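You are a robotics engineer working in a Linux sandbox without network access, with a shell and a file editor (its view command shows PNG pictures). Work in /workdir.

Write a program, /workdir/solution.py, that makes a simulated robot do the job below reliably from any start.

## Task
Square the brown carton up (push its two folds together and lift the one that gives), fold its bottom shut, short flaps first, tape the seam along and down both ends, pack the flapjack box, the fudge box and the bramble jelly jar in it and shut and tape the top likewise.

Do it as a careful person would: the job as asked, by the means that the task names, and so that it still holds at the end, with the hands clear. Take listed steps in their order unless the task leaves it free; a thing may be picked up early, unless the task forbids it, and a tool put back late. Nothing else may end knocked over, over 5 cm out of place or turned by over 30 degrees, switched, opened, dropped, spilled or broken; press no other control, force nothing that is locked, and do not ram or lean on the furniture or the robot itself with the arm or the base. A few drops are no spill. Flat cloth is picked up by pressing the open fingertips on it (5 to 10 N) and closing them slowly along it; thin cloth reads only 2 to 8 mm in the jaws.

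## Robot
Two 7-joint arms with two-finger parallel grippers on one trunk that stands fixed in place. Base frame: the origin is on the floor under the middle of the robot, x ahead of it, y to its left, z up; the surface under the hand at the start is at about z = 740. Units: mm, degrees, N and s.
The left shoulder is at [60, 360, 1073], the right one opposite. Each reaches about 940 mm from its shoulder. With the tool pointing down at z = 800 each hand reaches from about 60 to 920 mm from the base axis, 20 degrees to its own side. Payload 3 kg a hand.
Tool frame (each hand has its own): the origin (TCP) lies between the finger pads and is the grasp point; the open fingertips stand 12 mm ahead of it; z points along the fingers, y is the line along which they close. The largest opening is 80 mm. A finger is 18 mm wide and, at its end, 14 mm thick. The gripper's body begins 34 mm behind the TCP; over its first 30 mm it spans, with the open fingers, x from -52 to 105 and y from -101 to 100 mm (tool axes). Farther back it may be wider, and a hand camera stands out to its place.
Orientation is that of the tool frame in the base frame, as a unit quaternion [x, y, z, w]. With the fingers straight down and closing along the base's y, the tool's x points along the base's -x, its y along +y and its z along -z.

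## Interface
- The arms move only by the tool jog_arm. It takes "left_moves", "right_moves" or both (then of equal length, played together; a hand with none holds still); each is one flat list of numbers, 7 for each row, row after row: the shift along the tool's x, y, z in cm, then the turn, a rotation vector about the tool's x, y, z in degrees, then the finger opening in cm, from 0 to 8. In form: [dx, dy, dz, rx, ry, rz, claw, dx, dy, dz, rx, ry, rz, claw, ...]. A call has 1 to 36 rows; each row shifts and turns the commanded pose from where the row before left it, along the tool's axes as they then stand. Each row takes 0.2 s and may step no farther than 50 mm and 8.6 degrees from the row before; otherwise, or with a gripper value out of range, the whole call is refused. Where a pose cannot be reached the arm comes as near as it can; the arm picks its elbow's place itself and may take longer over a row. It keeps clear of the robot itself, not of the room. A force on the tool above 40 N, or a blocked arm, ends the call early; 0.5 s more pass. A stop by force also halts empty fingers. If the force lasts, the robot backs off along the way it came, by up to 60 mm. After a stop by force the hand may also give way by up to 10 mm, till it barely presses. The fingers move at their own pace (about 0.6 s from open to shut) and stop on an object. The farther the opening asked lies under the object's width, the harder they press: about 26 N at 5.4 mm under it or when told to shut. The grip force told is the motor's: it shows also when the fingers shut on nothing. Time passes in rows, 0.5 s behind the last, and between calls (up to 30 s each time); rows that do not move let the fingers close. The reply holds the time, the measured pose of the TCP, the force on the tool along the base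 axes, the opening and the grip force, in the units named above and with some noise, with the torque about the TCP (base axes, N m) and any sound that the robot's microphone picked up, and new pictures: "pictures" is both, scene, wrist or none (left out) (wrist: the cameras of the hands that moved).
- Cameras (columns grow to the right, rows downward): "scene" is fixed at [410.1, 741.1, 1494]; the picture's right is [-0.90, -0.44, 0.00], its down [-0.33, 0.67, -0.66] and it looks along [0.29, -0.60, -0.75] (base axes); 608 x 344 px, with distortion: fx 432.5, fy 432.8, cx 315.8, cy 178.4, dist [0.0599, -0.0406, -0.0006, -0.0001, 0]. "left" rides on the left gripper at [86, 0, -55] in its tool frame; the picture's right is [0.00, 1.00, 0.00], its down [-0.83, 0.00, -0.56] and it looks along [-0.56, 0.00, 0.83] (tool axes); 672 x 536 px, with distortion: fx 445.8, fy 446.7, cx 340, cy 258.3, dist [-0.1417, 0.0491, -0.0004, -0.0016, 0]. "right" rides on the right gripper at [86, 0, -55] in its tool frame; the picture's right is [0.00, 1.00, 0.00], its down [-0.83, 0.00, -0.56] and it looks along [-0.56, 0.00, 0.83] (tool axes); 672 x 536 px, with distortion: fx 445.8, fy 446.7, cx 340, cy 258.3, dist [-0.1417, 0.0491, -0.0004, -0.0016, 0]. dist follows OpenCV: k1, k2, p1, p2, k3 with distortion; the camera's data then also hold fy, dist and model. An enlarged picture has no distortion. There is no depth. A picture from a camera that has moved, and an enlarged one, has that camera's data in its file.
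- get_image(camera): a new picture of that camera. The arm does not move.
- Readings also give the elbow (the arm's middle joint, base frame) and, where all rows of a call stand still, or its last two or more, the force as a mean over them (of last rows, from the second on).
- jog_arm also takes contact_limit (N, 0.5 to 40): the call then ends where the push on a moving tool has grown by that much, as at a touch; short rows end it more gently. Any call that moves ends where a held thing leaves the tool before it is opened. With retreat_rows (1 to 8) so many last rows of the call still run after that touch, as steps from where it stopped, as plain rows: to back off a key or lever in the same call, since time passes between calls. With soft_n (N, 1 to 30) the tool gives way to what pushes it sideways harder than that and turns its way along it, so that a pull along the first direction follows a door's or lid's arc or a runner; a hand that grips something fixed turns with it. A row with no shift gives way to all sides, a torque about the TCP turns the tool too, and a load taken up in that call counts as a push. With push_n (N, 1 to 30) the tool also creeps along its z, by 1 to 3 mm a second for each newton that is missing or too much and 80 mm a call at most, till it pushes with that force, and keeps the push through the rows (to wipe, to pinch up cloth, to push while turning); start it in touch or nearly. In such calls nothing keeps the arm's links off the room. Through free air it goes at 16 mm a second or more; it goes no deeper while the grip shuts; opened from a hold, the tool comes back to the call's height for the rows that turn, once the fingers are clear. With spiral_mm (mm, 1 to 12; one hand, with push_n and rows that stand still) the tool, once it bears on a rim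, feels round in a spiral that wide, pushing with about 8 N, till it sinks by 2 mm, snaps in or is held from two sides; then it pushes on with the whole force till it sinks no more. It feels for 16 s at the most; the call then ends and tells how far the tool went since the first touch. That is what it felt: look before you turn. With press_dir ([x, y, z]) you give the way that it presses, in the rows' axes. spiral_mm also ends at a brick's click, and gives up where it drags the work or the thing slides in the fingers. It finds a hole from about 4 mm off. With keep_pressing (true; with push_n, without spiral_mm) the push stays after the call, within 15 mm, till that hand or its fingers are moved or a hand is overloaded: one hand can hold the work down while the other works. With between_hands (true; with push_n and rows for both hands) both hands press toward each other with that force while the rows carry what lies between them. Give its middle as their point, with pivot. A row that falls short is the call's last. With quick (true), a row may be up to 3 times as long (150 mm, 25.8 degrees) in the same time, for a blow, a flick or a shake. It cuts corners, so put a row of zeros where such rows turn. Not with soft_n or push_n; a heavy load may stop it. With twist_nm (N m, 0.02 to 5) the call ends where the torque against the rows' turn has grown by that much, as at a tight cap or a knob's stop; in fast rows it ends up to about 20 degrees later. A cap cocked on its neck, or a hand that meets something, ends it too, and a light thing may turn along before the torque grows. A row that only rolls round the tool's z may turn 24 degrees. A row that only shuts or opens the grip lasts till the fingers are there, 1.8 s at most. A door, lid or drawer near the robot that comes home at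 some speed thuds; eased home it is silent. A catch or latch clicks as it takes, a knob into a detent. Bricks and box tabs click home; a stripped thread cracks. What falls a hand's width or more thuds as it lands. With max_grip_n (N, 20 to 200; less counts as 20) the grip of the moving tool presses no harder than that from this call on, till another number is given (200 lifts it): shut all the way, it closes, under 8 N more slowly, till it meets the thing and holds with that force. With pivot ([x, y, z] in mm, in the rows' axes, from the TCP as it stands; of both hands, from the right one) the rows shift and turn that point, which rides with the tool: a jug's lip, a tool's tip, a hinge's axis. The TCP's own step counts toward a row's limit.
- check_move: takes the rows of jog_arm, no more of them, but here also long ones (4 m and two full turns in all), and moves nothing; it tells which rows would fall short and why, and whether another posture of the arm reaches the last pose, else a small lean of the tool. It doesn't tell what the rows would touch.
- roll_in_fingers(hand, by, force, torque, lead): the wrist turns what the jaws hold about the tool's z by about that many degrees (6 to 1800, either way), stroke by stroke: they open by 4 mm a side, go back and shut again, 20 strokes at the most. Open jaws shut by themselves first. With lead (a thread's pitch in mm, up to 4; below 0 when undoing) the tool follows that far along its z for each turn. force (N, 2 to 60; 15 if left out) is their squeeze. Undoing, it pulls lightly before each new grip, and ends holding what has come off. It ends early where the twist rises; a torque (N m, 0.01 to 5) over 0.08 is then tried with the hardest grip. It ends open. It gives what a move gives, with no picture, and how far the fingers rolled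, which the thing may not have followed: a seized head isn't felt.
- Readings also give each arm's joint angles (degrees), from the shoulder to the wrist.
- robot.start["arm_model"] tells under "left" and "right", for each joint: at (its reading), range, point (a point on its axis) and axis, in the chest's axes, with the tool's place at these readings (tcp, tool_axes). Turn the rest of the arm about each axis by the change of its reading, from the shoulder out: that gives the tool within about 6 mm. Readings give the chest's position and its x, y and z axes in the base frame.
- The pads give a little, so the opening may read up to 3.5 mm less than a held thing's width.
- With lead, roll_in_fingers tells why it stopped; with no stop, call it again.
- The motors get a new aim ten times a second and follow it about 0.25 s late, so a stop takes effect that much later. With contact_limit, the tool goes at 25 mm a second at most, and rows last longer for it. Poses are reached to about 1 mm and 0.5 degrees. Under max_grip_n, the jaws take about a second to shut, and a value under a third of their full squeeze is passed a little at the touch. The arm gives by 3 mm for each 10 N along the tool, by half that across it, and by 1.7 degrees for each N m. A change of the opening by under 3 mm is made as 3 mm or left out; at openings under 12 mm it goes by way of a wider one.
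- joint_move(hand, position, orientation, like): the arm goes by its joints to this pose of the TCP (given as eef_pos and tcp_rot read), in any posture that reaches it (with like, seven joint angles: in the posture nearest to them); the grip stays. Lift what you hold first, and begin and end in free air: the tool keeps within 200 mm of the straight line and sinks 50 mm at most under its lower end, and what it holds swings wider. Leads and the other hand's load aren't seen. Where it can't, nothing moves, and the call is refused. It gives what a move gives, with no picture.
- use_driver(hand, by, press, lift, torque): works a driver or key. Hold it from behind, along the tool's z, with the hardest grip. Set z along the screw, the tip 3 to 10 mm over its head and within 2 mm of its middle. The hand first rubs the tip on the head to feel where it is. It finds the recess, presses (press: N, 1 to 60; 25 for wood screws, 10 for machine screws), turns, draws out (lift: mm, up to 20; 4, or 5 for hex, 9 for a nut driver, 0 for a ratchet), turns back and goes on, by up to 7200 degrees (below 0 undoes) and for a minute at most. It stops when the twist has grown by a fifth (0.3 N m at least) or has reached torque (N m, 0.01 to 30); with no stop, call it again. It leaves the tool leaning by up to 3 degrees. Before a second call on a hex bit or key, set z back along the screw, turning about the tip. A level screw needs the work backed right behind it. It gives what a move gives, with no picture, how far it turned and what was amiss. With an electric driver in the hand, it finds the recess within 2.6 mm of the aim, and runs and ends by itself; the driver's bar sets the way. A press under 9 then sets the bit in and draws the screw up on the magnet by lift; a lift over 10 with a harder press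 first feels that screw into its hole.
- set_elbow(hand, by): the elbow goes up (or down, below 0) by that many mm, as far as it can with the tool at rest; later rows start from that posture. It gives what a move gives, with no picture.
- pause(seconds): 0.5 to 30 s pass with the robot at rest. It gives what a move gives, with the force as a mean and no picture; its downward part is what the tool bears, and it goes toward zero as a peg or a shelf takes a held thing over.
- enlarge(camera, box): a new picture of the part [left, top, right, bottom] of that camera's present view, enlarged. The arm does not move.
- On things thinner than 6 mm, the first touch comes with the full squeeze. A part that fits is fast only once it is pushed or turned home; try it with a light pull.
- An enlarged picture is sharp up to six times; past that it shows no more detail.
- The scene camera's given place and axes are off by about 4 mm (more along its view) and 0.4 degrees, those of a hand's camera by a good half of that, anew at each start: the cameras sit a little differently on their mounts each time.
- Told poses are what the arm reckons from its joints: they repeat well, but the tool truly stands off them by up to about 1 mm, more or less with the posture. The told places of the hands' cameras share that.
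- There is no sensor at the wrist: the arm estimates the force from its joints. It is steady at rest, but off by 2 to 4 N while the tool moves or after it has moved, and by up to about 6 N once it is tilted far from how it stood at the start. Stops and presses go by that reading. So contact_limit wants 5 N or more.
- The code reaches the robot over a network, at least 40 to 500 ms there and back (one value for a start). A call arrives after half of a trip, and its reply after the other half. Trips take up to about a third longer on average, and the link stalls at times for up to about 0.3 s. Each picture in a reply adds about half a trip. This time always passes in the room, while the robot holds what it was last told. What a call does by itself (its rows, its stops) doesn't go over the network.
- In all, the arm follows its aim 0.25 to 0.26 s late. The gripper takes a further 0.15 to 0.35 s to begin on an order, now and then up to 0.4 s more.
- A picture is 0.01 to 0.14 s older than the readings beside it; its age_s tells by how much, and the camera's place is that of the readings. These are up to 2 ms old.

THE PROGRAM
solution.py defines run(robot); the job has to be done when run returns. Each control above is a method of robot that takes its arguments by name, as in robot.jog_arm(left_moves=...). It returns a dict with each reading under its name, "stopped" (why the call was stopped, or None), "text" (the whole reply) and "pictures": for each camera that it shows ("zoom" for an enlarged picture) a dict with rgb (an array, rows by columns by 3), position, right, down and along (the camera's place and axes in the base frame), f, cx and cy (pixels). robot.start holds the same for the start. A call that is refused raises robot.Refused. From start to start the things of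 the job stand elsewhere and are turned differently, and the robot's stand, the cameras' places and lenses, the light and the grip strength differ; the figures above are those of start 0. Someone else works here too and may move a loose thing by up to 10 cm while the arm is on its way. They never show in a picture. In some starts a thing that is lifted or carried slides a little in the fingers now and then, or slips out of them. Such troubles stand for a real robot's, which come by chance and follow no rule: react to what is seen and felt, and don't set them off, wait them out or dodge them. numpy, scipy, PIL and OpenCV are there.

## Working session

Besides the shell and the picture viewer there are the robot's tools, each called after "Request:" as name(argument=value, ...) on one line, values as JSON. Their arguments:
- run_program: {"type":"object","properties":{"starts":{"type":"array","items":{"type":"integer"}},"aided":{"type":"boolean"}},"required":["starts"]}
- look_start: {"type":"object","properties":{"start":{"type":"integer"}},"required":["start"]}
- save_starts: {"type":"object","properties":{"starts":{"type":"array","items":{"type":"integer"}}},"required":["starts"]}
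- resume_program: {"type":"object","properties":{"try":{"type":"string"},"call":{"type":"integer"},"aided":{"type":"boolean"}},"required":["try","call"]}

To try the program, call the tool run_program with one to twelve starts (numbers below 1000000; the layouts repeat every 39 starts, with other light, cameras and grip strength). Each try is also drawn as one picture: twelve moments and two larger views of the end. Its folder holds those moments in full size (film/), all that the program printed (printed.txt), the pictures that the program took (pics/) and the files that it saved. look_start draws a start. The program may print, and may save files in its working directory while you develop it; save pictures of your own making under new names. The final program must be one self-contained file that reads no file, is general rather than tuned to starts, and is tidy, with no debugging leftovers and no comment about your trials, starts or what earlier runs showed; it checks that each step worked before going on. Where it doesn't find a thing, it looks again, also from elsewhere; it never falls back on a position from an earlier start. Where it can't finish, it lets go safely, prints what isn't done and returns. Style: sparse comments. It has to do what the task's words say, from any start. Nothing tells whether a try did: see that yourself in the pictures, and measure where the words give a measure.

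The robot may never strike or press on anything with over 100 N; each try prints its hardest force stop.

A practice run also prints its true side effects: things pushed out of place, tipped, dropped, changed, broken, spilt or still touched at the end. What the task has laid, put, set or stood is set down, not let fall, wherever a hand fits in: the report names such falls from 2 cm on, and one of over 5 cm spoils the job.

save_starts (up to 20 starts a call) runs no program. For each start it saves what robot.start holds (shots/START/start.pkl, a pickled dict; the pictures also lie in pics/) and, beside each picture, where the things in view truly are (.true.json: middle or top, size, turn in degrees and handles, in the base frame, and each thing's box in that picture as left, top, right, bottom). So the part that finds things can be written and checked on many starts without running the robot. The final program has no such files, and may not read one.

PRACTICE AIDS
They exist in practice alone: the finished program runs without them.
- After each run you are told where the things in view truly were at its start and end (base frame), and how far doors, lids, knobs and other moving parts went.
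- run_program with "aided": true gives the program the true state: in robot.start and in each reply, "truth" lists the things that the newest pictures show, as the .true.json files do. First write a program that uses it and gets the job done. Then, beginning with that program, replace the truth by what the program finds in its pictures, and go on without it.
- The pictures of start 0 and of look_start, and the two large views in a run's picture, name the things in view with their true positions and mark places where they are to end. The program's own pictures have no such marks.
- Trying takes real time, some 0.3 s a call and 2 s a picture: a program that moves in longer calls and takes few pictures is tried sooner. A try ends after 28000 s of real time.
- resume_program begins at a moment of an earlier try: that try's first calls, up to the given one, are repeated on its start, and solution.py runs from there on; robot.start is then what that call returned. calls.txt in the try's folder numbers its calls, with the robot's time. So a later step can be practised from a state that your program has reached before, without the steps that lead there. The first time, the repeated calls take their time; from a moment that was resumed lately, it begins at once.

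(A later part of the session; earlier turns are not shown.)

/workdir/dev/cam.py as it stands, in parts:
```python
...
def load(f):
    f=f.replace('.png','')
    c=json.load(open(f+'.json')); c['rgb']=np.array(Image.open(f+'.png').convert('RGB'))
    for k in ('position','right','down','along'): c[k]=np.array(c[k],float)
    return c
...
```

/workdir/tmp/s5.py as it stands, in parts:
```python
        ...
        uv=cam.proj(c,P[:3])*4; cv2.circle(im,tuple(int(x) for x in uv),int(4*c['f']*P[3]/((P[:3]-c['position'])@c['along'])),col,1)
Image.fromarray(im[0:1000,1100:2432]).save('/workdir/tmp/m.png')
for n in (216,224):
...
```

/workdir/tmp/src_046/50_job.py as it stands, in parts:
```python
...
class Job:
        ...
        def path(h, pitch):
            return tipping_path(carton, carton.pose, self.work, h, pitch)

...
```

```bash
cd /workdir; sed -n 1,300p src/50_job.py
```

```text
# Fingers down, camera to the hand's own side.
OUTWARD = {h: facing(-Z, SIDE[h] * Y) for h in HANDS}
# From the fingertips' edge on the side away from the camera, and on its side, to the TCP.
FROM_EDGE, FROM_CAMERA_EDGE = shift(9, 0, -12), shift(-9, 0, -12)
CARRY_LEVEL = BOARD_LEVEL + 260
PITCHES = [(-65,), (-80,), (-48,)]
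OPEN_TIPS, SHUT_TIPS = [(-9, 0, 12), (9, 0, 12)], corners((-9, -14, 12), (9, 14, 12))

# The tape gun: its roller from its pose, and the hand from the roller.
ROLLER, ROLLER_RADIUS = shift(141.5, -50.5, Gun.height), 12
GRIP = shift(-186, 33.5, 5) @ turn(Y, 196)
GUN_BALLS = [(*apply(inv(ROLLER @ GRIP), (x, y, Gun.height)), r)
             for x, y, r in ((35, 10, 58), (133, -45, 30), (95, -30, 35), (-135, -17, 20))]


def leaning(h, angle):
    """Fingers down and inward, the wrist leaning to the hand's own side."""
    return turn(X, -SIDE[h] * angle) @ OUTWARD[h]


def viewing(target, bearing, slope, distance):
    """The hand whose camera sees the target from that bearing, `slope` degrees off the vertical."""
    return shift(target) @ turn(Z, bearing) @ turn(Y, slope) @ shift(0, 0, distance) @ turn(X, 180) @ turn(Y, 34) @ shift(-86, 0, 55)


def on_flap(frame, h, angle, r, gap, R, tips=OPEN_TIPS, half=WIDTH, wall=LONG_WALL, inside=False):
    """The hand, turned like R, with its tips on the flap of its own side, r from the crease."""
    along, normal = vec(0, -SIDE[h] * sin(angle), cos(angle)), vec(0, SIDE[h] * cos(angle), sin(angle))
    point = vec(0, SIDE[h] * half, wall) + r * along + (-gap if inside else gap + CARD) * normal
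    tips, normal = apply(R, tips), -normal if inside else normal
    return frame @ shift(point - tips.mean(0) - normal * ((tips - tips.mean(0)) @ normal).min()) @ R


def both(make, *values):
    return {h: [make(h, *np.atleast_1d(v)) for v in values] for h in HANDS}


def part(plan, first, last=None):
    return {h: path[first:last] for h, path in plan.items()}


def in_turns(legs):
    """One plan from legs that the hands make one after the other."""
    plan = {h: [next(path[0] for hand, path in legs if hand == h)] for h in HANDS[::-1]}
    for hand, path in legs:
        for h in HANDS:
            plan[h] += path if h == hand else plan[h][-1:] * len(path)
    return plan


def squaring_plan(flat, goal, inward, stretch):
    """The right hand is a stop at its fold. The left lifts the other fold and takes it past square.
    The hands in `inward` begin leaning over the carton, clear of what stands beside it; `stretch` tilts the left for reach."""
    def fold(h, angle, squeeze=0, lift=0):
        frame = blend(flat, goal @ shift(0, WIDTH, 0), np.interp(angle, [6, 70], [0, 1])) @ shift(0, 0, lift)
        first = -20 * (h in inward)
        if h == 'right':
            lean = np.interp(angle, [13, 33, 86], [first, 0, 36])
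            y = -2 * WIDTH - CARD * sin(angle) + squeeze + min(lean, 0) / 10
            return frame @ shift(0, y, 2 + 18 * sin(max(lean, 0))) @ leaning(h, lean) @ FROM_EDGE
        # The near finger pushes the fold; the far one steps on to the upper wall and takes over.
        lean = np.interp(angle, [6, 28], [first, 0])
        tilt = np.interp(angle, [54, 68, 78, 86, 110], [stretch, 15, 15, 7.5, 0])
        depth = np.interp(angle, [13, 54, 64, 78, 86, 110, 132], [5 - 7 * sin(stretch), 5, 9, 9, 12, 3, 2])
        yaw = np.interp(angle, [68, 78], [0, -20])
        y, z = 2 * LENGTH * cos(angle) + CARD * sin(min(angle, 90)) - lean / 10, 2 * CARD + 2 * LENGTH * sin(angle)
        return frame @ shift(-30, y - squeeze, z - depth) @ turn(Z, yaw) @ turn(Y, -tilt) @ leaning(h, lean) @ shift(9, 30, -12)

    steps = [(0, 10), (6, 10), (13, 6), (28, 3), (42, 2), (54, 2), (61, 1), (68, 1), (73, 1), (78, 1), 86]
    plan = both(fold, (0, -7, 110), (0, -7, 20), (0, -7), *steps)
    plan['left'] += [fold('left', a) for a in (93, 101, 110, 118, 125, 132)]
    plan['left'] += [fold('left', *a) for a in ((90, -2, 12), (88, -30, 30), (88, -130, 60))]
    plan['right'] += [fold('right', 86, -15, 10), fold('right', 86, -120, 230)]
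    return plan


def tipping_path(carton, here, there, h, pitch):
    """Level fingers squeeze the long walls and tip the carton away by 90 degrees."""
    ends = [LONG_WALL + (CARD if flaps == SHUT else FLAP) for flaps in (carton.down, carton.up)]
    hull = corners((-LENGTH - CARD, 0, -ends[0]), (LENGTH + CARD, 0, ends[1]))
    start, x, z = (90, -30, 20) if carton.lying else (0, -60, 30)

    def hold(t, lift, gap, up=0):
        height = lift - apply(turn(Y, start + 90 * t), hull)[:, 2].min()
        return (blend(here, there, t) @ shift(0, 0, height + up) @ turn(Y, 90 * t) @ shift(x, SIDE[h] * (WIDTH + CARD + gap), z)
                @ turn(Y, pitch) @ leaning(h, 77) @ turn(Z, 180) @ FROM_CAMERA_EDGE)

    turning = [(t, 8, -6) for t in np.linspace(0, 1, 10)]
    return [hold(*a) for a in ((0, 0, 50, 150), (0, 0, 22), (0, 0, -6), *turning, (1, 0, -6), (1, 0, 8), (1, 0, 30, 25), (1, 0, 50, 150))]


def sliding_path(carton, there, h, pitch, camera_up):
    R = turn(Y, pitch) @ (leaning(h, 55) @ turn(Z, 180) @ FROM_CAMERA_EDGE if camera_up else leaning(h, 45) @ FROM_EDGE)
    return [blend(carton.pose, there, t) @ shift(0, SIDE[h] * (WIDTH + CARD + gap), carton.height + 15 + up) @ R
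            for t, gap, up in ((0, 60, 100), (0, 18, 0), (0, -2, 0), (.5, -2, 0), (1, -2, 0), (1, 15, 0), (1, 60, 100))]


def spreading_plan(frame):
    def press(h, angle, gap=0, lift=0):
        return shift(0, 0, lift) @ on_flap(frame, h, -angle, 58, gap, leaning(h, 18), inside=True)

    return both(press, (0, 14, 110), (0, 14), *range(0, 106, 15), 80, 60, 40, (30, 10, 90))


def short_flaps_plan(frame):
    def press(h, angle, gap=0, lift=0):
        R = turn(Z, -76) @ leaning(h, 22) @ turn(Z, 180)
        r = np.interp(angle, [0, 45, 90, 120], [64, 52, 42, 48])
        return shift(0, 0, lift) @ on_flap(frame @ turn(Z, 90), h, angle, r, gap, R, SHUT_TIPS, LENGTH, SHORT_WALL)

    return both(press, (0, 18, 60), (0, 18), *np.linspace(0, 120, 11), 100, 80, 60, 30, (0, 18, 60))


def long_flaps_plan(frame):
    def press(h, angle, gap=0, lift=0):
        lean = np.interp(angle, [-20, 0, 30, 60], [-8, 0, 28, 42])
        if angle > 0:
            return shift(0, 0, lift) @ on_flap(frame, h, angle, np.interp(angle, [30, 90], [68, 54]), gap, leaning(h, lean))
        # A push under a splayed flap would lift the carton, so the fingers' sides take its edge.
        edge = vec(0, SIDE[h] * (WIDTH + gap - FLAP * sin(angle) + CARD * cos(angle)), LONG_WALL + FLAP * cos(angle) + lift)
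        return frame @ shift(edge) @ leaning(h, lean) @ shift(9, 0, np.interp(angle, [-70, 0], [1, 9]))

    return both(press, (-75, 22, 110), (-75, 22), *range(-75, 76, 15), 95, 75, 60, 45, (30, 8), (30, 70, 70))


def pinning_legs(frame):
    """The left fingers keep the short flaps down till the first long flap is over them."""
    pins = [frame @ shift(0, 60, SHORT_WALL + CARD + 12 + z) @ OUTWARD['left'] for z in (80, 50, -21)]
    return [('left', pins), ('right', long_flaps_plan(frame)['right'][:-5]), ('left', pins[::-1])]


def taping_legs(frame):
    """The strip starts on the far wall and ends on the near one. The left hand keeps the carton down."""
    end, top = LENGTH + CARD + ROLLER_RADIUS, LONG_WALL + CARD + ROLLER_RADIUS

    def roller(*steps):
        return 'right', [frame @ shift(x, 0, z) @ turn(Y, -tilt) @ facing(-Y, -Z) @ GRIP for x, z, tilt in steps]

    def astride(z, y=0):
        return frame @ shift(-65, y, LONG_WALL + CARD + z) @ turn(Y, -25) @ facing(-Z, -X) @ FROM_CAMERA_EDGE

    def beside(z, y=58):
        return frame @ shift(-10, y, LONG_WALL + CARD + z) @ leaning('left', 40) @ FROM_CAMERA_EDGE

    return {'above': ('left', [astride(95), astride(60)]),
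            'hold': ('left', [astride(-6)]),
            'come': roller((end + 30, 150, -20), (end + 14, 6, -37)),
            'far': roller((end - 7, 4, -37)),
            'up': roller((end - 7, 46, -37)),
            'over': roller((end, 57, -34), (end + 1, top + 4, -24), (end - 15, top + 4, -5), (end - 16, top - 5, -3)),
            'begin': roller((45, top - 5, 3)),
            'aside': ('left', [astride(45), astride(60, 110), beside(45, 110), beside(15)]),
            'steady': ('left', [beside(-6)]),
            'along': roller((0, top - 5, 10), (30 - end, top - 5, 20), (14 - end, top - 5, 28)),
            'round': roller((-4 - end, top - 3, 50), (-5 - end, 45, 74)),
            'near': roller((6 - end, 45, 74)),
            'down': roller((6 - end, 4, 74)),
            'cut': roller((4 - end, 4, 55), (2 - end, 4, 39)),
            'off': roller((-20 - end, 8, 39)),
            'let go': ('left', [beside(15), beside(110, 150)]),
            'leave': roller((-25 - end, 110, 20))}


def picking_path(good, hold):
    T = good.middle(good.pose, good.form) @ hold
    return [raised(T @ shift(0, 0, -60), CARRY_LEVEL - 60), T @ shift(0, 0, -40), T, shift(0, 0, 50) @ T, raised(T, CARRY_LEVEL)]


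class Job:
    def __init__(self, robot):
        self.bot = Bot(robot)
        self.board, self.flat, self.carton, self.gun = Board(), Flat(), Carton(), Gun()
        self.goods = [Good('flapjack box', 'green', 115, 50, 40), Good('fudge box', 'pink', 85, 48, 36),
                      Jar('bramble jelly jar', 'red', 52, 52, 63)]
        self.about = [self.flat, self.gun, *self.goods]
        self.work = None

    def furniture(self):
        B = self.board.pose
        return [Box(B, (-335, -2000, -800), (2000, -450, 2000)), Box(B, (-2000, -2000, -800), (2000, -620, 2000)),
                Box(B, (-200, -450, -800), (900, 460, 0)), Box(B, (-1500, 470, -800), (20, 2000, 28)),
                Box(B, (-440, 590, 0), (-120, 920, 180)), Box(B, (480, -500, 0), (900, 500, 850)),
                Box(ORIGIN, (-185, -485, 0), (215, 485, 745)), Box(ORIGIN, (-180, -30, 0), (-118, 30, 2000))]

    def solids(self, *but):
        leaflet = Box(self.board.pose @ shift(203, 0, -12) @ turn(Y, -55), (0, -100, -200), (325, 450, 0))
        return [leaflet] + [solid for thing in self.about if thing not in but for solid in thing.solids()]

    def ease(self, plan, opening, *but):
        return self.bot.ease(plan, dict.fromkeys(HANDS, opening), self.furniture(), self.solids(*but))

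    def pairings(self, path, styles, opening, *but):
        """Each hand has its own best styles of a path. Gives how well the best pair goes, and pairs to try."""
        ranks = []
        for h in HANDS:
            scores = []
            for style in styles:
                scores.append(self.ease({h: path(h, *style)}, opening, *but))
                if scores[-1] > .75:
                    break
            ranks.append((max(scores), [styles[i] for i in np.argsort(scores)[::-1][:2]]))
        return min(score for score, _ in ranks), list(itertools.product(*[best for _, best in ranks]))

    def ready(self, plans, opening=None, thing=None, moves=False, again=True):
        grip = opening if isinstance(opening, dict) else dict.fromkeys(HANDS if opening is not None else (), opening)
        own = thing.solids() if thing else []
        try:
            return self.bot.ready(plans, grip, self.furniture(), self.solids(thing), *(((), own) if moves else (own, ())))
        except NoWay:
            if not again:
                raise
        self.rest(*HANDS)
        return self.ready(plans, opening, thing, moves, False)

    def rest(self, *hands):
        for h in hands:
            spots = [self.board.pose @ shift(v, SIDE[h] * 290, 330) for v in range(-420, 61, 120)]
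            spots.sort(key=lambda T: abs(np.linalg.norm(T[:3, 3] - self.bot.arm[h].shoulder) - 420))
            self.ready([{h: [T @ turn(Z, a) @ facing(-Z, -X)]} for T in spots[:3] for a in (0, -SIDE[h] * 60)], again=False)

    def go_and_see(self, thing, h, number=0):
        """Brings a hand's camera to one of its views of the thing; another number gives another view."""
        target, yaw = thing.pose[:3, 3] + thing.height * Z, yaw_of(self.board.pose)
        bearings = np.roll([125, 160, 90, 195, 60], -number) * SIDE[h] + yaw
        self.ready([{h: [viewing(target, bearing, slope, thing.range)]} for bearing in bearings for slope in thing.slopes],
                   None if self.bot.arm[h].loaded else 80, again=False)

    def approach(self, thing, make, opening, options=((),), moves=False, lead=0):
        """Goes to the start of the plan that `make` gives for one of the options, and `lead` steps on,
        and looks from there whether the thing is still in its place."""
        for attempt in range(4):
            plans = [make(*option) for option in options]
            k = self.ready(plans, opening, thing, moves)
            if lead:
                self.bot.move(part(plans[k], 1, 1 + lead), step=30)
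            if self.confirm(thing):
                return make(*options[k])
            if lead:
                self.bot.move(part(plans[k], 0, 1))
            self.locate(thing)
        raise Trouble('the %s does not stay in its place' % thing.name)

    def approach_both(self, path, styles, opening):
        options = self.pairings(path, styles, opening, self.carton)[1]
        return self.approach(self.carton, lambda *pair: {h: path(h, *s) for h, s in zip(HANDS, pair)}, opening, options, True)

    def working_eases(self, place):
        bottom, top = (place @ shift(0, 0, LONG_WALL + z) for z in (FLAP, CARD))
        yield self.ease(in_turns(taping_legs(top).values()), 22, *self.about)
        yield self.ease(in_turns(taping_legs(bottom).values()), 22, self.flat, self.gun)
        for lying in (False, True):
            sample = Carton()
            sample.becomes(SHUT, OPEN, lying)
            yield self.pairings(partial(tipping_path, sample, place, place), PITCHES, 40, self.flat)[0]
        for frame in (bottom, top):
            yield self.ease(in_turns(pinning_legs(frame)), 80, self.flat)
            yield 3 * self.ease(short_flaps_plan(frame), 0, self.flat)

    def choose_station(self):
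        """The place on the board where both arms can do all the work on the carton."""
        board, best = self.board.pose, 0
        likely = board @ planar(np.interp(np.linalg.norm(board[:2, 3]), [590, 690], [-35, -82]), 10, -22 - 1.55 * yaw_of(board))
        places = [board @ planar(v, u, yaw) for v in (-35, -60, -82, -104) for u in (10, -20, 40, 75) for yaw in range(-36, 61, 6)]
        for count, place in enumerate(sorted(places, key=partial(apart, likely))):
            score = 1
            for ease in self.working_eases(place):
                score = min(score, ease)
                if score <= best:
                    break
            else:
                best, self.work = score, place
                self.bot.note('station', ii(apply(inv(board), place[:3, 3])), round(yaw_of(inv(board) @ place)), count, '%.2f' % best)
            if best > max(.1, .65 - count / 120):
                return
        if not best:
            raise Trouble('there is no place on the board where both arms can work')

    def choose_squaring(self):
        """Where the flat carton must lie to be squared up, where it then ends, and which hands lean inward."""
        board, flat, near, best = self.board.pose, self.flat.pose, self.solids(self.flat), (0,)
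        outline, tube = self.flat.parts(ORIGIN, ())[0].points(20), corners((-130, -84, 10), (130, 84, 40))
        v0, u0 = apply(inv(board), flat[:3, 3])[:2]
        v1, u1 = apply(inv(board), self.work[:3, 3])[:2]
        for stretch, v, u in itertools.product((0, 15), (v0, -20, -75), (u0, -18, -33, 0, -48)):
            start = board @ planar(v, u, yaw_of(inv(board) @ flat))
            way = margin(outline, [blend(flat, start, .3), start], near) / 5 if apart(flat, start) > 1 else 1
            for goal in (board @ planar(v1, u1, 0), board @ planar(-120, 115, 0)):
                for inward in ((), ('left',), ('right',), HANDS):
                    plan = squaring_plan(start, goal, inward, stretch)
                    score = min(way, margin(tube, [goal, goal], near) / 10, self.bot.freedom(plan, dict.fromkeys(HANDS, 60), near))
                    if score > .55:
                        break
                if score > best[0]:
                    best = max(best, (min(score, self.ease(plan, 60, self.flat)), start, goal, inward, stretch), key=lambda b: b[0])
                    self.bot.note('squaring', round(v), round(u), ii(apply(inv(board), goal[:3, 3])), inward, stretch, '%.2f %.2f' % (score, best[0]))
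                if best[0] > .55:
                    return best[1:]
        if not best[0]:
            raise Trouble('there is no room to square the carton up')
```

```bash
cd /workdir; sed -n 301,570p src/50_job.py
```

```text
        return best[1:]

    def drag_flat(self, there):
        def make(yaw, h):
            here, press = self.flat.pose, planar(0, LENGTH - WIDTH, yaw, 12) @ facing(-Z, -X)
            return {h: [shift(0, 0, z) @ T @ press for T, z in ((here, 150), (here, 25), (here, 4), (there, 4), (there, 150))]}

        (h, path), = self.approach(self.flat, make, 80, list(itertools.product((0, 60, -60), HANDS))).items()
        self.bot.go(h, path[1], grip=80)
        self.bot.go(h, path[2], step=7)
        self.note('pressed')
        self.bot.go(h, path[3], step=10)
        self.bot.go(h, path[4])
        self.flat.pose = there
        self.locate(self.flat)

    def square_up(self):
        bot = self.bot
        for attempt in range(3):
            start, *style = self.choose_squaring()
            if apart(start, self.flat.pose) > 4:
                self.drag_flat(start)
            else:
                break
        plan = self.approach(self.flat, lambda: squaring_plan(self.flat.pose, *style), 60)
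        bot.move(part(plan, 1, 3), dict.fromkeys(HANDS, 60), step=25)
        bot.tare()
        bot.move(part(plan, 3, 5), step=5)
        self.note('lift')
        bot.move(part(plan, 5, 14), step=12, swing=4)
        self.note('open')
        bot.go('right', *plan['right'][14:], step=30)
        bot.go('left', *plan['left'][14:20], step=12)
        self.note('over')
        bot.wait(14)
        bot.go('left', *plan['left'][18:13:-1], *plan['left'][20:], step=20)
        self.about[0], self.carton.pose = self.carton, style[0]
        self.carton.becomes(OPEN, OPEN, lying=True)
        self.locate(self.carton)
        self.note('squared')

    def slide(self, there):
        bot = self.bot
        styles = [(pitch, camera_up) for pitch in (0, -35, 35) for camera_up in (False, True)]
        plan = self.approach_both(partial(sliding_path, self.carton, there), styles, 80)
        bot.move(part(plan, 1, 2), dict.fromkeys(HANDS, 80), step=30)
        bot.move(part(plan, 2, 6), step=8, swing=4)
        bot.move(part(plan, 6), step=35)
        self.carton.pose = there
        self.locate(self.carton)
        self.note('slid')

    def tip_over(self):
        bot, carton = self.bot, self.carton

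        def path(h, pitch):
            return tipping_path(carton, carton.pose, self.work, h, pitch)

        if apart(carton.pose, self.work) > 20 and self.pairings(path, PITCHES, 40, carton)[0] < .3:
            self.slide(self.work)
        plan = self.approach_both(path, PITCHES, 40)
        bot.move(part(plan, 1, 2), dict.fromkeys(HANDS, 40), step=30)
        bot.tare()
        bot.move(part(plan, 2, 3), step=8)
        self.note('squeezed')
        bot.move(part(plan, 3, -4), step=20, swing=5)
        self.note('turned')
        bot.move(part(plan, -4, -2), step=5)
        bot.move(part(plan, -2), step=35)
        carton.pose = self.work
        carton.becomes(*((carton.down, carton.up) if carton.lying else (carton.up, carton.down, True)))
        self.locate(carton)
        self.note('tipped')

    def spread_long_flaps(self):
        bot, carton = self.bot, self.carton
        if apart(carton.pose, self.work) > 20:
            self.slide(self.work)
        plan = self.approach(carton, lambda: spreading_plan(carton.frame), 60)
        bot.move(part(plan, 1, 2), dict.fromkeys(HANDS, 60), step=25)
        bot.move(part(plan, 2, -4), step=12)
        bot.wait(3)
        bot.move(part(plan, -4), step=25)
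        carton.becomes(SPREAD)
        self.locate(carton)
        self.note('spread')

    def fold_short_flaps(self):
        """Each flap is bent past shut and held, so that it stays low."""
        bot, carton = self.bot, self.carton
        plan = self.approach(carton, lambda: short_flaps_plan(carton.frame), 0)
        bot.move(part(plan, 1, 2), dict.fromkeys(HANDS, 0), step=20)
        bot.move(part(plan, 2, -5), step=12)
        self.note('short')
        bot.wait(4)
        bot.move(part(plan, -5), step=25)
        carton.becomes(TUCKED)
        self.note('rest')

    def fold_long_flaps(self):
        bot, carton = self.bot, self.carton
        self.approach(carton, lambda: in_turns(pinning_legs(carton.frame)), {'left': 80, 'right': 60})
        pins, plan = pinning_legs(carton.frame)[0][1], long_flaps_plan(carton.frame)
        bot.go('left', *pins[1:], grip=80, step=15)
        self.note('pinned')
        for h in HANDS[::-1]:
            if h == 'left':
                bot.go(h, pins[1], pins[0])
                self.ready([{h: plan[h]}], 60, carton, again=False)
            bot.go(h, *plan[h][1:3], grip=60, step=30)
            bot.go(h, *plan[h][3:-5], step=12)
            self.note('long')
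        bot.wait(3)
        bot.move(part(plan, -5), step=25)
        carton.becomes(AJAR)
        self.locate(carton)
        self.note('rest')

    def take_gun(self):
        bot, gun = self.bot, self.gun
        self.locate(gun)
        path = self.approach(gun, lambda: {'right': [shift(0, 0, z) @ gun.pose @ ROLLER @ GRIP for z in (200, 55, 0, 260)]}, 45, lead=1)['right']
        bot.go('right', *path[1:3], grip=45, step=20)
        bot.go('right', path[2], grip=0)
        bot.wait(1)
        self.about.remove(gun)
        bot.arm['right'].carry(GUN_BALLS)
        bot.go('right', path[1], path[3], step=25)
        self.note('gun %.1f %.1f' % (bot.width('right'), bot.now['right_grasp_force']))

    def return_gun(self):
        bot = self.bot
        path = [shift(0, 0, z) @ self.gun.pose @ ROLLER @ GRIP for z in (260, 25, 0)]
        self.ready([{'right': path}])
        bot.go('right', path[1])
        bot.go('right', path[2], step=8)
        bot.go('right', path[2], grip=45)
        bot.wait(.5)
        bot.arm['right'].carry([])
        self.about.append(self.gun)
        bot.go('right', path[1], path[0])
        self.note('gun back')

    def tape(self):
        bot, carton = self.bot, self.carton
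        self.approach(carton, lambda: in_turns(taping_legs(carton.frame).values()), {'left': 80})
        paces = {'above': 45, 'come': 30, 'far': 5, 'aside': 30, 'along': 10, 'near': 4, 'off': 20, 'let go': 40, 'leave': 30}
        for name, (h, path) in taping_legs(carton.frame).items():
            bot.go(h, *path, grip={'above': 80, 'aside': 70}.get(name), step=paces.get(name, 8), swing=5 if h == 'right' else 8)
            if name == 'come':
                bot.tare()
            if name in ('hold', 'far', 'up', 'over', 'begin', 'along', 'near', 'down', 'cut'): self.note(name)
        carton.becomes(SHUT)

    def close(self):
        self.fold_short_flaps()
        self.fold_long_flaps()
        self.take_gun()
        self.tape()
        self.return_gun()
        self.locate(self.carton)

    def picks(self, good, holds, hands):
        """The holds and hands with which the good is easy to take, the best first."""
        found = []
        for hold, h in itertools.product(holds, hands):
            found.append((self.ease({h: picking_path(good, hold)}, 72, good), hold, h))
            if sum(score > .6 for score, *_ in found) == 3:
                break
        return [pick for score, *pick in sorted(found, key=lambda f: -min(f[0], .6)) if score > .15]

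    def carry(self, good, picks, places):
        """Takes the good by one of the picks and lets it go at the end of one of the paths that `places` gives for that hold."""
        bot = self.bot
        (h, path), = self.approach(good, lambda hold, h: {h: picking_path(good, hold)}, 72, picks, lead=1).items()
        hold = inv(good.middle(good.pose, good.form)) @ path[2]
        bot.go(h, *path[1:3], grip=72, step=15)
        bot.go(h, path[2], grip=0)
        bot.wait(1)
        bot.go(h, *path[3:], step=25)
        self.about.remove(good)
        width = bot.width(h)
        self.note('%s %.1f' % (good.name, width))
        paths = places(hold)
        path = paths[self.ready([{h: path} for path in paths], None, self.carton)]
        bot.go(h, *path[1:-1], step=25)
        bot.go(h, path[-1], step=8)
        self.note('down')
        bot.go(h, path[-1], grip=width + 14)
        bot.wait(.5)
        bot.go(h, *path[-2::-1], step=25)
        self.note('placed')
        return path[-1] @ inv(hold)

    def packing_holds(self, good):
        if isinstance(good, Jar):
            return [] if good.lying else [planar(0, 0, a, good.height - 5) @ facing(-Z, -X) for a in (0, -45, 45, -90, 90, 180)]
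        return [planar(x, 0, a, good.height - 6) @ turn(Y, -20) @ facing(-Z, X) for x in (0, -12, 12) for a in (180, 0)]

    def packing_paths(self, good, hold=None):
        """The boxes go one on the other in the middle, the only place where the hand fits in; the jar stands beside them."""
        flapjack, fudge, jar = self.goods
        floor = self.carton.frame @ shift(0, 0, -LONG_WALL)
        if good is jar:
            ends = [[floor @ shift(x, 0, z) @ facing(-Z, -X) for x, z in ((53, 100), (57, 72.5))]]
        else:
            level, hold = good.height + (flapjack.size[2] if good is fudge else 0), self.packing_holds(good)[1]
            ends = [[floor @ planar(x, 5 * side, 90 * side, level + z) @ hold for x, z in ((0, 25), (-6, 2))] for side in (1, -1)]
        return [[raised(end[0], CARRY_LEVEL)] + end for end in ends]

    def set_aside(self, good, hands):
        """Stands the good upright on a free spot where one of the hands can take it for packing."""
        board, sample = self.board.pose, type(good)(good.name, good.colour, *good.size)
        if isinstance(good, Jar) and good.lying:
            holds = [turn(Y, -62) @ shift(0, 0, 8) @ facing(-Z, X)]
        else:
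            yaws = range(0, 360, 45) if isinstance(good, Jar) else (0, 180)
            holds = [planar(0, 0, a, good.height - 12) @ turn(Y, tilt) @ facing(-Z, X) for tilt in (0, -25, 20, -45) for a in yaws]
        picks = self.picks(good, holds, HANDS)
        spots = [board @ planar(v, u, yaw) for v in range(-110, 111, 55) for u in range(-160, 321, 60) for yaw in (0, 90)]
        spots.sort(key=lambda T: -margin([(0, 0, 20), (0, 0, 150)], [T, T], self.solids(good)))
        usable = []
        for sample.pose in spots[:16]:
            if len(usable) < 3 and self.picks(sample, self.packing_holds(sample)[:2], hands):
                usable.append(sample.pose)
        if not picks or not usable:
            raise Trouble('the %s is out of reach' % good.name)

        def places(hold):
            ends = [T @ planar(0, 0, a, good.height) @ hold for T in usable for a in range(0, 360, 60 if isinstance(good, Jar) else 180)]
            return [[raised(T, CARRY_LEVEL), shift(0, 0, 30) @ T, shift(0, 0, 1) @ T] for T in ends]

        T = self.carry(good, picks, places)
        good.pose, good.form = planar(*T[:2, 3], yaw_of(T), BOARD_LEVEL), (0, 0, 0)
        self.about.append(good)
        self.locate(good)

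    def pack(self, good):
        hands = [h for h in HANDS if any(self.ease({h: path}, 50, self.carton, good) > .15 for path in self.packing_paths(good))]
        self.locate(good)
        picks = self.picks(good, self.packing_holds(good), hands)
        if not picks:
            self.set_aside(good, hands)
            picks = self.picks(good, self.packing_holds(good), hands)
        self.carry(good, picks, partial(self.packing_paths, good))

    def do(self):
        self.survey()
        self.choose_station()
        self.square_up()
        self.tip_over()
        self.spread_long_flaps()
        self.close()
        self.tip_over()
        self.tip_over()
        self.spread_long_flaps()
        for good in self.goods:
            for attempt in range(3):
                try:
                    self.pack(good)
                    break
                except Dropped:
                    for h in HANDS:
                        self.bot.go(h, shift(0, 0, 120) @ self.bot.aim[h], grip=80)
        self.close()
        self.rest(*HANDS)

    def note(self, tag):
        pass
```

```bash
cd /workdir; cat dev/hook.py dev/dry.py dev/e.py dev/sv.py dev/drys.sh dev/lg.sh dev/cam.py
```

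```text
# ---------------------------------------------------------------- dev hooks
import os, pickle, time, re
np.set_printoptions(precision=1, suppress=True, linewidth=200)
LOG=open('log.txt','w'); os.makedirs('st',exist_ok=True)
def log(*a): print(*a,file=LOG,flush=True)
def ii(v): return '('+','.join('%d'%round(float(a)) for a in v)+')'
DRY='tmp/dry' in os.getcwd()
TR={}; DEV={'n':0,'job':None,'t0':time.time(),'last':time.time(),'limit':4200}
def take(r):
    t=r.get('truth')
    if t:
        for a in (t['things'] if isinstance(t,dict) else t): TR[a['name'].replace('brown carton ','')]=a
_call=Bot.call
def call(self,name,**kw):
    save(); DEV['n']+=1; DEV['last']=None
    q0={h:self.joints(h) for h in HANDS}; T0=dict(self.aim)
    try: r=_call(self,name,**kw)
    finally: DEV['last']=time.time()
    take(r)
    if DEV['n']>900 or time.time()-DEV['t0']>DEV['limit']: log('WATCHDOG calls/time'); os._exit(1)
    if name=='jog_arm' and not DRY:
        for h in HANDS:
            if h+'_moves' in kw:
                q,T=q0[h],T0[h]
                for m in np.reshape(kw[h+'_moves'],(-1,7)): T=T@pose(m[:3]*10,cv2.Rodrigues(np.radians(m[3:6]))[0]); q=self.arm[h].solve(q,T,2)[0][0]
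                DEV['dev']=self.joints(h)-q
                if np.abs(self.joints(h)-q).max()>8: log('  ! %d swerve'%DEV['n'],h,ii(q0[h]),ii(q),ii(self.joints(h)),'other',ii(self.joints(OTHER[h])),'gap %d %d'%(gap_between(self.arm[h].balls(q0[h]),self.arm[OTHER[h]].balls(q0[OTHER[h]]))[0],gap_between(self.arm[h].balls(q),self.arm[OTHER[h]].balls(self.joints(OTHER[h])))[0]))
    std=('time','eef_pos','tcp_rot','contact_force','wrist_torque','gripper_width','grasp_force','joint angles','elbow','chest','text','pictures','truth','stopped','arm_model','joints allow','so far','mean force','taken')
    extra={k:v for k,v in r.items() if not any(t in k for t in std)}
    if r.get('stopped') or extra: log('  !',DEV['n'],name,(r.get('stopped') or '')[:110],str(extra)[:300])
    return r
Bot.call=call
class Loader(pickle.Unpickler):
    def persistent_load(self,name): return globals()[name]
class Dumper(pickle.Pickler):
    def persistent_id(self,o): return o.__name__ if isinstance(o,type) and globals().get(o.__name__) is o and o.__module__==Job.__module__ else None
def dump(o,f): Dumper(f).dump(o); f.close()
def save():
    j=DEV['job']
    if j and not DRY: dump((DEV['n'],j.bot.aim,j.bot.opening,j.bot.bias,TR,{k:v for k,v in j.__dict__.items() if k not in('bot','eyes')},j.bot.arm['right'].loaded),open('st/%d.pkl'%DEV['n'],'wb'))
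def start(robot,res=None):
    j=Job(robot)
    if res:
        DEV['n'],j.bot.aim,j.bot.opening,j.bot.bias,T,d,ld=Loader(open('/workdir/runs/%s/st/%d.pkl'%res,'rb')).load(); TR.update(T); j.__dict__.update(d); j.bot.arm['right'].carry(GUN_BALLS if ld else [])
    else:
        import glob,json
        m=re.search(r'start(\d+)',os.getcwd())
        if m:
            DEV['start']=int(m.group(1))
            for f in glob.glob('/workdir/shots/%d/pics/*.true.json'%(DEV['start']%39)): take({'truth':json.load(open(f))})
    take(robot.start); DEV['job']=j
    return j
def tplanar(name,z=752,dyaw=0):
    t=[v for k,v in TR.items() if k.endswith(name)][0]; return planar(*t['centre'][:2],t['yaw']+dyaw,z)
def tcarton():
    f=vec(*TR['brown carton']['centre'])
    for a,b in (('front top flap','front bottom flap'),('back top flap','back bottom flap')):
        if a in TR and b in TR: pass
    return f
def note(self,tag):
    b=self.bot; c=TR.get('brown carton',{}); Bi=inv(self.board.pose)
    s=' '.join('%s e%s F%s'%(h[0],ii(b.measured(h)[:3,3]-b.aim[h][:3,3]),ii(b.force(h))) for h in HANDS)
    w=' '.join('%s%s'%(n[:2],ii(apply(Bi,TR[n]['centre']))) for n in ('brown carton','back wall') if n in TR)
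    log(DEV['n'],'%.0fs'%b.now['time'],tag,s,'|',w,c.get('yaw'),c.get('tilt'),' '.join(''.join(w[0] for w in n.split())+'=%.0f'%t['now'] for n,t in sorted(TR.items()) if 'now' in t and abs(t['now'])>1 and n!='back wall'))
Job.note=note
Bot.note=lambda self,*a: log('   ',*a)
def watchdog():
    while True:
        time.sleep(5); last=DEV['last']
        if last and time.time()-last>400: log('WATCHDOG compute'); os._exit(1)
def run(robot):
    import threading; threading.Thread(target=watchdog,daemon=True).start()
    try: experiment(robot)
    except Exception:
        import traceback; log(*[l for l in traceback.format_exc().splitlines() if 'File' in l or l[:1] not in ' '][-6:])
    save(); log('end call',DEV['n'],'real %.0f s'%(time.time()-DEV['t0']))
# truth in place of vision
def t_pose(j,th):
    if th is j.board:
        try: return tplanar('packing board',dyaw=90),()
        except IndexError: return planar(*{2:(682,49),3:(725,36)}[DEV['start']%39],0,752),()
    if DRY and th.pose is not None: return th.pose,th.form
    if th is j.flat: return tplanar('brown carton',dyaw=90)@shift(0,-115,0),()
    if th is j.gun:
        try: return tplanar('tape gun'),()
        except (IndexError,KeyError): return j.board.pose@planar(4,-303,5),()
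    if th is j.carton:
        if DRY: return th.pose,th.form
        f,bk=vec(*TR['brown carton']['centre']),vec(*TR['back wall']['centre']); exp=th.pose
        if th.lying: d=vec(*TR['front top flap']['centre'])-TR['front bottom flap']['centre'] if abs(TR.get('front bottom flap',{}).get('now',0))<20 else (f-bk)@turn(Z,90)[:3,:3]; a=np.degrees(np.arctan2(d[1],d[0]))
        else: a=TR['brown carton']['yaw']
        return planar(*(f+bk)[:2]/2,yaw_of(exp)+wrap(a-yaw_of(exp),180),752),th.form
    t=TR[th.name]; B=j.board.pose; T=planar(*t['centre'][:2],t['yaw'],752); dz=t['centre'][2]-752-th.height; tilt=t.get('tilt',0)
    if tilt>45: return planar(*t['centre'][:2],yaw_of(B)+92,752),(0,90,dz)
    if isinstance(th,Jar): return shift(T[:3,3]),(0,0,0)
    a=Rotation.from_matrix((inv(T)@turn(B[:3,0],-tilt)@T)[:3,:3]).as_euler('XYZ',degrees=True)
    return T,(a[0],a[1],dz)
def shoot(j,h):
    r=j.bot.call('get_image',camera=h)
    if DRY: return None
    p=dict(r['pictures'][h]); p['png']=cv2.imencode('.png',p.pop('rgb'))[1]
    return dict(cam=h,pic=p,q={g:j.bot.joints(g) for g in HANDS},w={g:j.bot.width(g) for g in HANDS},T={g:j.bot.measured(g) for g in HANDS},loaded=j.bot.arm['right'].loaded)
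def record(j,kind,th,shots):
    T,form=t_pose(j,th); exp=th.pose
    if not DRY and shots:
        os.makedirs('ev',exist_ok=True)
        pickle.dump(dict(kind=kind,name=th.name,state=dict(th.__dict__),truth=(T,form),TR=TR,shots=shots,board=j.board.pose,others={o.name:dict(o.__dict__) for o in j.about if o is not th}),open('ev/%03d.pkl'%DEV['n'],'wb'))
    th.pose,th.form=T,form
    if exp is not None and apart(exp,T)>4: log('    %s %s off'%(kind,th.name),ii(apply(inv(exp),T[:3,3])),'%.1f'%yaw_of(inv(exp)@T))
    return exp is None or apart(exp,T)<20
def t_locate(j,th,n=0):
    shots=[]
    for h in HANDS:
        if DEV['shoot'] and not j.bot.arm[h].loaded and not (shots and isinstance(th,Good)) and not (th is j.gun and h=='left'):
            try: j.go_and_see(th,h,n); shots.append(shoot(j,h))
            except NoWay: log('    no view',h,th.name)
    record(j,'locate',th,shots)
def t_confirm(j,th):
    return record(j,'confirm',th,[shoot(j,h) for h in HANDS if np.linalg.norm(j.bot.aim[h][:2,3]-th.pose[:2,3])<300] if DEV['shoot'] else [])
def t_survey(j):
    for th in [j.board]+j.about: th.pose,th.form=t_pose(j,th)
    if DEV['shoot']:
        for n in (0,2): t_locate(j,j.flat,n)
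def use_truth(j,shoot=False):
    DEV['shoot']=shoot
    Job.survey,Job.locate,Job.confirm=t_survey,t_locate,t_confirm
"""dry run: a fake robot that only follows kinematically"""
import sys,pickle,json,glob,os,numpy as np
_d='/workdir/tmp/dry_start%s'%(sys.argv[1] if len(sys.argv)>1 else ''); os.makedirs(_d,exist_ok=True); os.chdir(_d)
exec(open('/workdir/solution.py').read())
class Fake:
    class Refused(Exception): pass
    def __init__(s,n):
        s.start=pickle.load(open(f'/workdir/shots/{n}/start.pkl','rb'))
        s.start['truth']=[t for f in glob.glob(f'/workdir/shots/{n}/pics/*.true.json') for t in json.load(open(f))['things']]
        s.q={h:vec(*s.start[h+'_joint angles']) for h in HANDS}; s.arm={h:Arm(h,vec(60,360*SIDE[h],1073)) for h in HANDS}
        s.T={h:pose(s.start[h+'_eef_pos'],Rotation.from_quat(s.start[h+'_tcp_rot']).as_matrix()) for h in HANDS}; s.t=0; s.w={h:80 for h in HANDS}; s.gap=1e3
    def reply(s):
        r={'stopped':None,'time':s.t,'pictures':{}}
        for h in HANDS:
            r[h+'_eef_pos']=s.T[h][:3,3]; r[h+'_tcp_rot']=Rotation.from_matrix(s.T[h][:3,:3]).as_quat(); r[h+'_joint angles']=s.q[h]
            r[h+'_contact_force']=[0,0,0]; r[h+'_gripper_width']=s.w[h]; r[h+'_grasp_force']=0
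        return r
    def jog_arm(s,left_moves=None,right_moves=None,**kw):
        M={h:np.reshape(m,(-1,7)) for h,m in zip(HANDS,(left_moves,right_moves)) if m}; gap=1e3; bad=0
        for i in range(len(next(iter(M.values())))):
            for h,m in M.items():
                assert np.linalg.norm(m[i,:3])<=5 and np.linalg.norm(m[i,3:6])<=8.6
                s.T[h]=s.T[h]@pose(m[i,:3]*10,Rotation.from_rotvec(np.radians(m[i,3:6])).as_matrix()); s.w[h]=m[i,6]*10
                q,e=s.arm[h].solve(s.q[h],s.T[h]); s.q[h]=q[0]; bad=max(bad,e[0],-20*slack(q)[0])
            s.t+=.2
            P=[s.arm[h].balls(s.q[h])[0][:-3] for h in HANDS]
            G=np.linalg.norm(P[0][:,None,:3]-P[1][None,:,:3],axis=-1)-P[0][:,None,3]-P[1][None,:,3]
            if G.min()<gap: gap=G.min(); who=np.unravel_index(G.argmin(),G.shape)
        if gap<10 or bad>1: log('  ?? call',DEV['n'],'arm gap %.0f bad %.0f'%(gap,bad),ii(who))
        s.t+=.7; return s.reply()
    def joint_move(s,hand,position,orientation,like):
        s.T[hand]=pose(position,Rotation.from_quat(orientation).as_matrix()); s.q[hand]=vec(*like); s.t+=2.5; return s.reply()
    def pause(s,seconds): s.t+=seconds; return s.reply()
    def get_image(s,camera): return s.reply()
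HB=np.array([(0,0,-130,48),(0,0,-165,46),(0,-62,-128,26),(0,90,-115,15),(88,0,-64,20),(50,0,-82,8),(-41,0,-62,18)]+[(0,y,z,21) for y in(-81,-40,0,40,81) for z in(-54,-88)],float)
def why(bot,plan,boxes,grip={},near=()):
    tr={}
    log('  WHY freedom %.2f'%bot.freedom(plan,grip,near))
    for h,path in plan.items():
        arm=bot.arm[h]; Q=arm.postures(path[0])
        if not len(Q): log('  WHY',h,'no posture'); continue
        rows=[]
        for q in Q:
            t=[q]; ms=[0]
            poses,legs=dense({0:path},60,12)
            for T,leg in zip(poses[0],legs):
                q,m=arm.solve(q,T); q=q[0]; t[leg:]=[q]; ms[leg:]=[m[0]]
            t=np.array(t); cl=arm.clearance(t,boxes,len(BALLS)); rows.append((min(cl.min()/30,slack(t).min(),1-max(ms),(t[:,3].min()-22)/15),t,cl,ms))
        sc,t,cl,ms=max(rows,key=lambda r:r[0]); tr[h]=arm.balls(t)
        log('  WHY',h,'%.2f'%sc,ii(t[0]),'clear',ii(cl),'slack',ii(20*slack(t)),'q4',ii(t[:,3]),'miss',ii(ms))
        log('  WHY ways',[('%.2f'%w.score,len(w.swings)) for w in bot.ways(h,path,boxes,boxes)])
        log('  WHY    now',ii(bot.joints(h)),'clear now %d'%arm.clearance(bot.joints(h),boxes)[0],'at start %d'%arm.clearance(t[0],boxes)[0])
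    if len(tr)==2:
        n=min(len(t) for t in tr.values()); log('  WHY gap',ii(gap_between(tr['left'][:n],tr['right'][:n])))
_ready=Bot.ready
def ready(self,plans,grip,fu,near,touched=(),moved=()):
    boxes=[*fu,*near,*touched]
    try: return _ready(self,plans,grip,fu,near,touched,moved)
    except NoWay:
        if len(plans)<5 or os.environ.get('WHY'): why(self,plans[0],boxes,grip,near)
        raise
Bot.ready=ready
if __name__=='__main__':
    run(Fake(int(sys.argv[1]))); print(open('log.txt').read())
def experiment(robot):
    j=start(robot); use_truth(j,True); j.do()
import sys; sys.argv=sys.argv[:1]+sys.argv[1:]
src=open('/workdir/dev/dry.py').read().replace("if __name__=='__main__':","if 0:"); exec(src)
def job(n):
    TR.clear(); r=Fake(n); j=Job(r); take(r.start); DEV['start']=n; use_truth(j); j.survey()
    return j
def best(j,plan,boxes):
    out=[]
    for h in plan:
        arm=j.bot.arm[h]; Q=arm.postures(plan[h][0])
        out.append(round(float(arm.follow(Q,plan[h],boxes)[0].max()),2) if len(Q) else -9)
    return out
def why(j,plan,boxes,top=1):
    tr={}
    for h,path in plan.items():
        arm=j.bot.arm[h]; Q=arm.postures(path[0])
        if not len(Q): print(h,'no posture'); continue
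        s,track=arm.follow(Q,path,boxes)
        for i in np.argsort(-s)[:top][::-1]:
            q=track[i]; tr[h]=arm.balls(q)
            print(h,'score %.2f'%s[i],q[0].round(),q[-1].round()); print('   clear',ii(arm.clearance(q,boxes,len(BALLS))),'slack',ii(slack(q)),'q4',ii(q[:,3]))
    if len(tr)==2:
        n=min(len(t) for t in tr.values()); print('   gap',ii(gap_between(tr['left'][:n],tr['right'][:n])))
    return tr
# drys.sh N...: dry runs, two at a time; prints only the weak spots
export OMP_NUM_THREADS=1
one() { python3 dev/dry.py $1 | sed 's/ l e(.*//; s/ \[(.[lr].*//' | awk -v n=$1 'BEGIN{printf "%s:",n} /station|squaring/{k=$1; last[k]=$0; next} /ready/{k=$2+1; gsub(/.*\[|\].*/,""); split($0,a,", "); if(a[k]<0.32) w=w" "a[k]; next} /\?\?/{w=w" gap"$6"/"$8; next} /^[0-9]+ [0-9]+s /{if(w!="") printf " %s[%s ]",$3,w; if($3=="pressed"||$3=="slid") printf " %s",$3; w=""; next} /off|WHY/{next} {printf " %s",$0} END{print " |" last["station"] last["squaring"] w}' | sed 's/  */ /g'; }
for n in "$@"; do one $n & if [ $(jobs -r | wc -l) -ge 2 ]; then wait -n; fi; done; wait
# lg.sh RUN_DIR FROM_CALL TO_CALL: the log without the planner's lines
awk -v a=$2 -v b=${3:-9999} '/^[0-9]+ /{n=$1} /^  ! /{n=$2} n>=a&&n<=b' runs/$1/log.txt | grep -v "ready\|station" | sed 's/ ba([^)]*)//; s/ e(/(/g; s/ F(/F(/g' | cut -c1-${4:-170}
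import json,numpy as np,cv2
from PIL import Image
np.set_printoptions(precision=1, suppress=True, linewidth=200)
def load(f):
    f=f.replace('.png','')
    c=json.load(open(f+'.json')); c['rgb']=np.array(Image.open(f+'.png').convert('RGB'))
    for k in ('position','right','down','along'): c[k]=np.array(c[k],float)
    return c
def KD(c):
    K=np.array([[c['f'],0,c['cx']],[0,c.get('fy',c['f']),c['cy']],[0,0,1.]])
    return K,np.array(c.get('dist',[0,0,0,0,0]),float)
def ray(c,uv):
    K,D=KD(c)
    n=cv2.undistortPointsIter(np.array(uv,float).reshape(-1,1,2),K,D,None,None,(3,30,1e-6)).reshape(-1,2) if hasattr(cv2,'undistortPointsIter') else cv2.undistortPoints(np.array(uv,float).reshape(-1,1,2),K,D).reshape(-1,2)
    return n[:,:1]*c['right']+n[:,1:]*c['down']+c['along']
def onz(c,uv,z):
    d=ray(c,uv); return c['position']+d*((z-c['position'][2])/d[:,2:])
def proj(c,P):
    K,D=KD(c); d=np.asarray(P,float)-c['position']; z=d@c['along']
    x=d@c['right']/z; y=d@c['down']/z; r2=x*x+y*y
    k=1+D[0]*r2+D[1]*r2**2+D[4]*r2**3
    xd=x*k+2*D[2]*x*y+D[3]*(r2+2*x*x); yd=y*k+D[2]*(r2+2*y*y)+2*D[3]*x*y
    return np.stack([K[0,0]*xd+K[0,2],K[1,1]*yd+K[1,2]],-1)
def tri(obs):
    A=np.zeros((3,3));b=np.zeros(3)
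    for c,uv in obs:
        d=ray(c,uv)[0]; d/=np.linalg.norm(d); M=np.eye(3)-np.outer(d,d); A+=M; b+=M@c['position']
    return np.linalg.solve(A,b)
def rect(c,o,ex,ey,xr,yr,s=3,grid=10):
    """picture on the plane o+a*ex+b*ey; a to the right, b upward"""
    a=np.arange(xr[0],xr[1],1/s); b=np.arange(yr[1],yr[0],-1/s)
    P=np.array(o,float)+a[None,:,None]*np.array(ex,float)+b[:,None,None]*np.array(ey,float)
    uv=proj(c,P).astype(np.float32)
    im=cv2.remap(c['rgb'],uv[...,0],uv[...,1],cv2.INTER_CUBIC)
    if grid:
        ov=im.copy()
        for g in range(int(np.ceil(xr[0]/grid))*grid,int(xr[1]),grid):
            u=int((g-xr[0])*s); cv2.line(ov,(u,0),(u,im.shape[0]),(255,255,0) if g%(5*grid)==0 else (255,255,255),1)
        for g in range(int(np.ceil(yr[0]/grid))*grid,int(yr[1]),grid):
            v=int((yr[1]-g)*s); cv2.line(ov,(0,v),(im.shape[1],v),(255,255,0) if g%(5*grid)==0 else (255,255,255),1)
        im=cv2.addWeighted(im,.75,ov,.25,0)
        for g in range(int(np.ceil(xr[0]/grid))*grid,int(xr[1]),grid):
            if g%(5*grid)==0: cv2.putText(im,str(g),(int((g-xr[0])*s),12),0,.4,(255,255,0),1)
        for g in range(int(np.ceil(yr[0]/grid))*grid,int(yr[1]),grid):
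            if g%(5*grid)==0: cv2.putText(im,str(g),(0,int((yr[1]-g)*s)),0,.4,(255,255,0),1)
    return im
```

```bash
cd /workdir
cat > dev/ev.py <<'E'
import pickle,glob,sys,cv2,numpy as np
def events(n,run='046'):
    for f in sorted(glob.glob(f'/workdir/runs/{run}_start{n}/ev/*.pkl')):
        e=pickle.load(open(f,'rb')); e['id']=f.split('/')[-1][:-4]
        for s in e['shots']: s['pic']['rgb']=cv2.imdecode(s['pic'].pop('png'),1)
        yield e
def sheet(ims,cols,scale,out):
    ims=[cv2.resize(i,(int(672*scale),int(536*scale)),interpolation=cv2.INTER_AREA) for i in ims]
    ims+=[ims[0]*0]*(-len(ims)%cols)
    cv2.imwrite(out,np.vstack([np.hstack(ims[i:i+cols]) for i in range(0,len(ims),cols)])[...,::-1])
E
python3 - <<'E'
import sys; sys.path.insert(0,'dev')
from ev import *
ims=[]
for e in events(0):
    print(e['id'],e['kind'],e['name'],[s['cam'] for s in e['shots']],e['state'].get('up'),e['state'].get('down'),e['state'].get('lying'))
    for s in e['shots']:
        im=s['pic']['rgb'].copy(); cv2.putText(im,e['id']+e['kind'][0]+s['cam'][0],(5,40),0,1.3,(255,255,0),3); ims.append(im)
print({k:v for k,v in s['pic'].items() if k!='rgb'})
print(len(ims))
sheet(ims[:30],6,.42,'tmp/m.png'); sheet(ims[30:],6,.42,'tmp/m2.png')
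E
```

```text
004 locate flat carton ['left', 'right'] None None None
008 locate flat carton ['left', 'right'] None None None
012 confirm flat carton ['left', 'right'] None None None
023 locate carton ['left', 'right'] (0, 0) (0, 0) True
027 confirm carton ['left', 'right'] (0, 0) (0, 0) True
036 locate carton ['left', 'right'] (0, 0) (0, 0) False
040 confirm carton ['left', 'right'] (0, 0) (0, 0) False
048 locate carton ['left', 'right'] (-60, 0) (0, 0) False
052 confirm carton ['left', 'right'] (-60, 0) (0, 0) False
060 confirm carton ['left', 'right'] (-60, 64) (0, 0) False
073 locate carton ['left', 'right'] (44, 88) (0, 0) False
075 locate tape gun ['right'] None None None
078 confirm tape gun ['right'] None None None
086 confirm carton ['left', 'right'] (44, 88) (0, 0) False
113 locate carton ['left', 'right'] (90, 90) (0, 0) False
117 confirm carton ['left', 'right'] (90, 90) (0, 0) False
126 locate carton ['left', 'right'] (90, 90) (0, 0) True
130 confirm carton ['left', 'right'] (90, 90) (0, 0) True
139 locate carton ['left', 'right'] (0, 0) (90, 90) False
143 confirm carton ['left', 'right'] (0, 0) (90, 90) False
151 locate carton ['left', 'right'] (-60, 0) (90, 90) False
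153 locate flapjack box ['left'] None None None
156 confirm flapjack box ['left'] None None None
168 locate fudge box ['left'] None None None
171 confirm fudge box ['left'] None None None
183 locate bramble jelly jar ['left'] None None None
186 confirm bramble jelly jar ['left'] None None None
200 confirm carton ['left', 'right'] (-60, 0) (90, 90) False
208 confirm carton ['left', 'right'] (-60, 64) (90, 90) False
221 locate carton ['left', 'right'] (44, 88) (90, 90) False
223 locate tape gun ['right'] None None None
226 confirm tape gun ['right'] None None None
234 confirm carton ['left', 'right'] (44, 88) (90, 90) False
261 locate carton ['left', 'right'] (90, 90) (90, 90) False
{'position': array([ 374.3, -220.9, 1072.4]), 'right': array([-0.8272,  0.5619, -0.0028]), 'down': array([0.3724, 0.5522, 0.746 ]), 'along': array([ 0.4207,  0.616 , -0.666 ]), 'f': 445.8, 'cx': 340.0, 'cy': 258.3, 'fy': 446.7, 'dist': array([-0.1417,  0.0491, -0.0004, -0.0016,  0.    ]), 'model': 'radial', 'age_s': 0.022}
58
```

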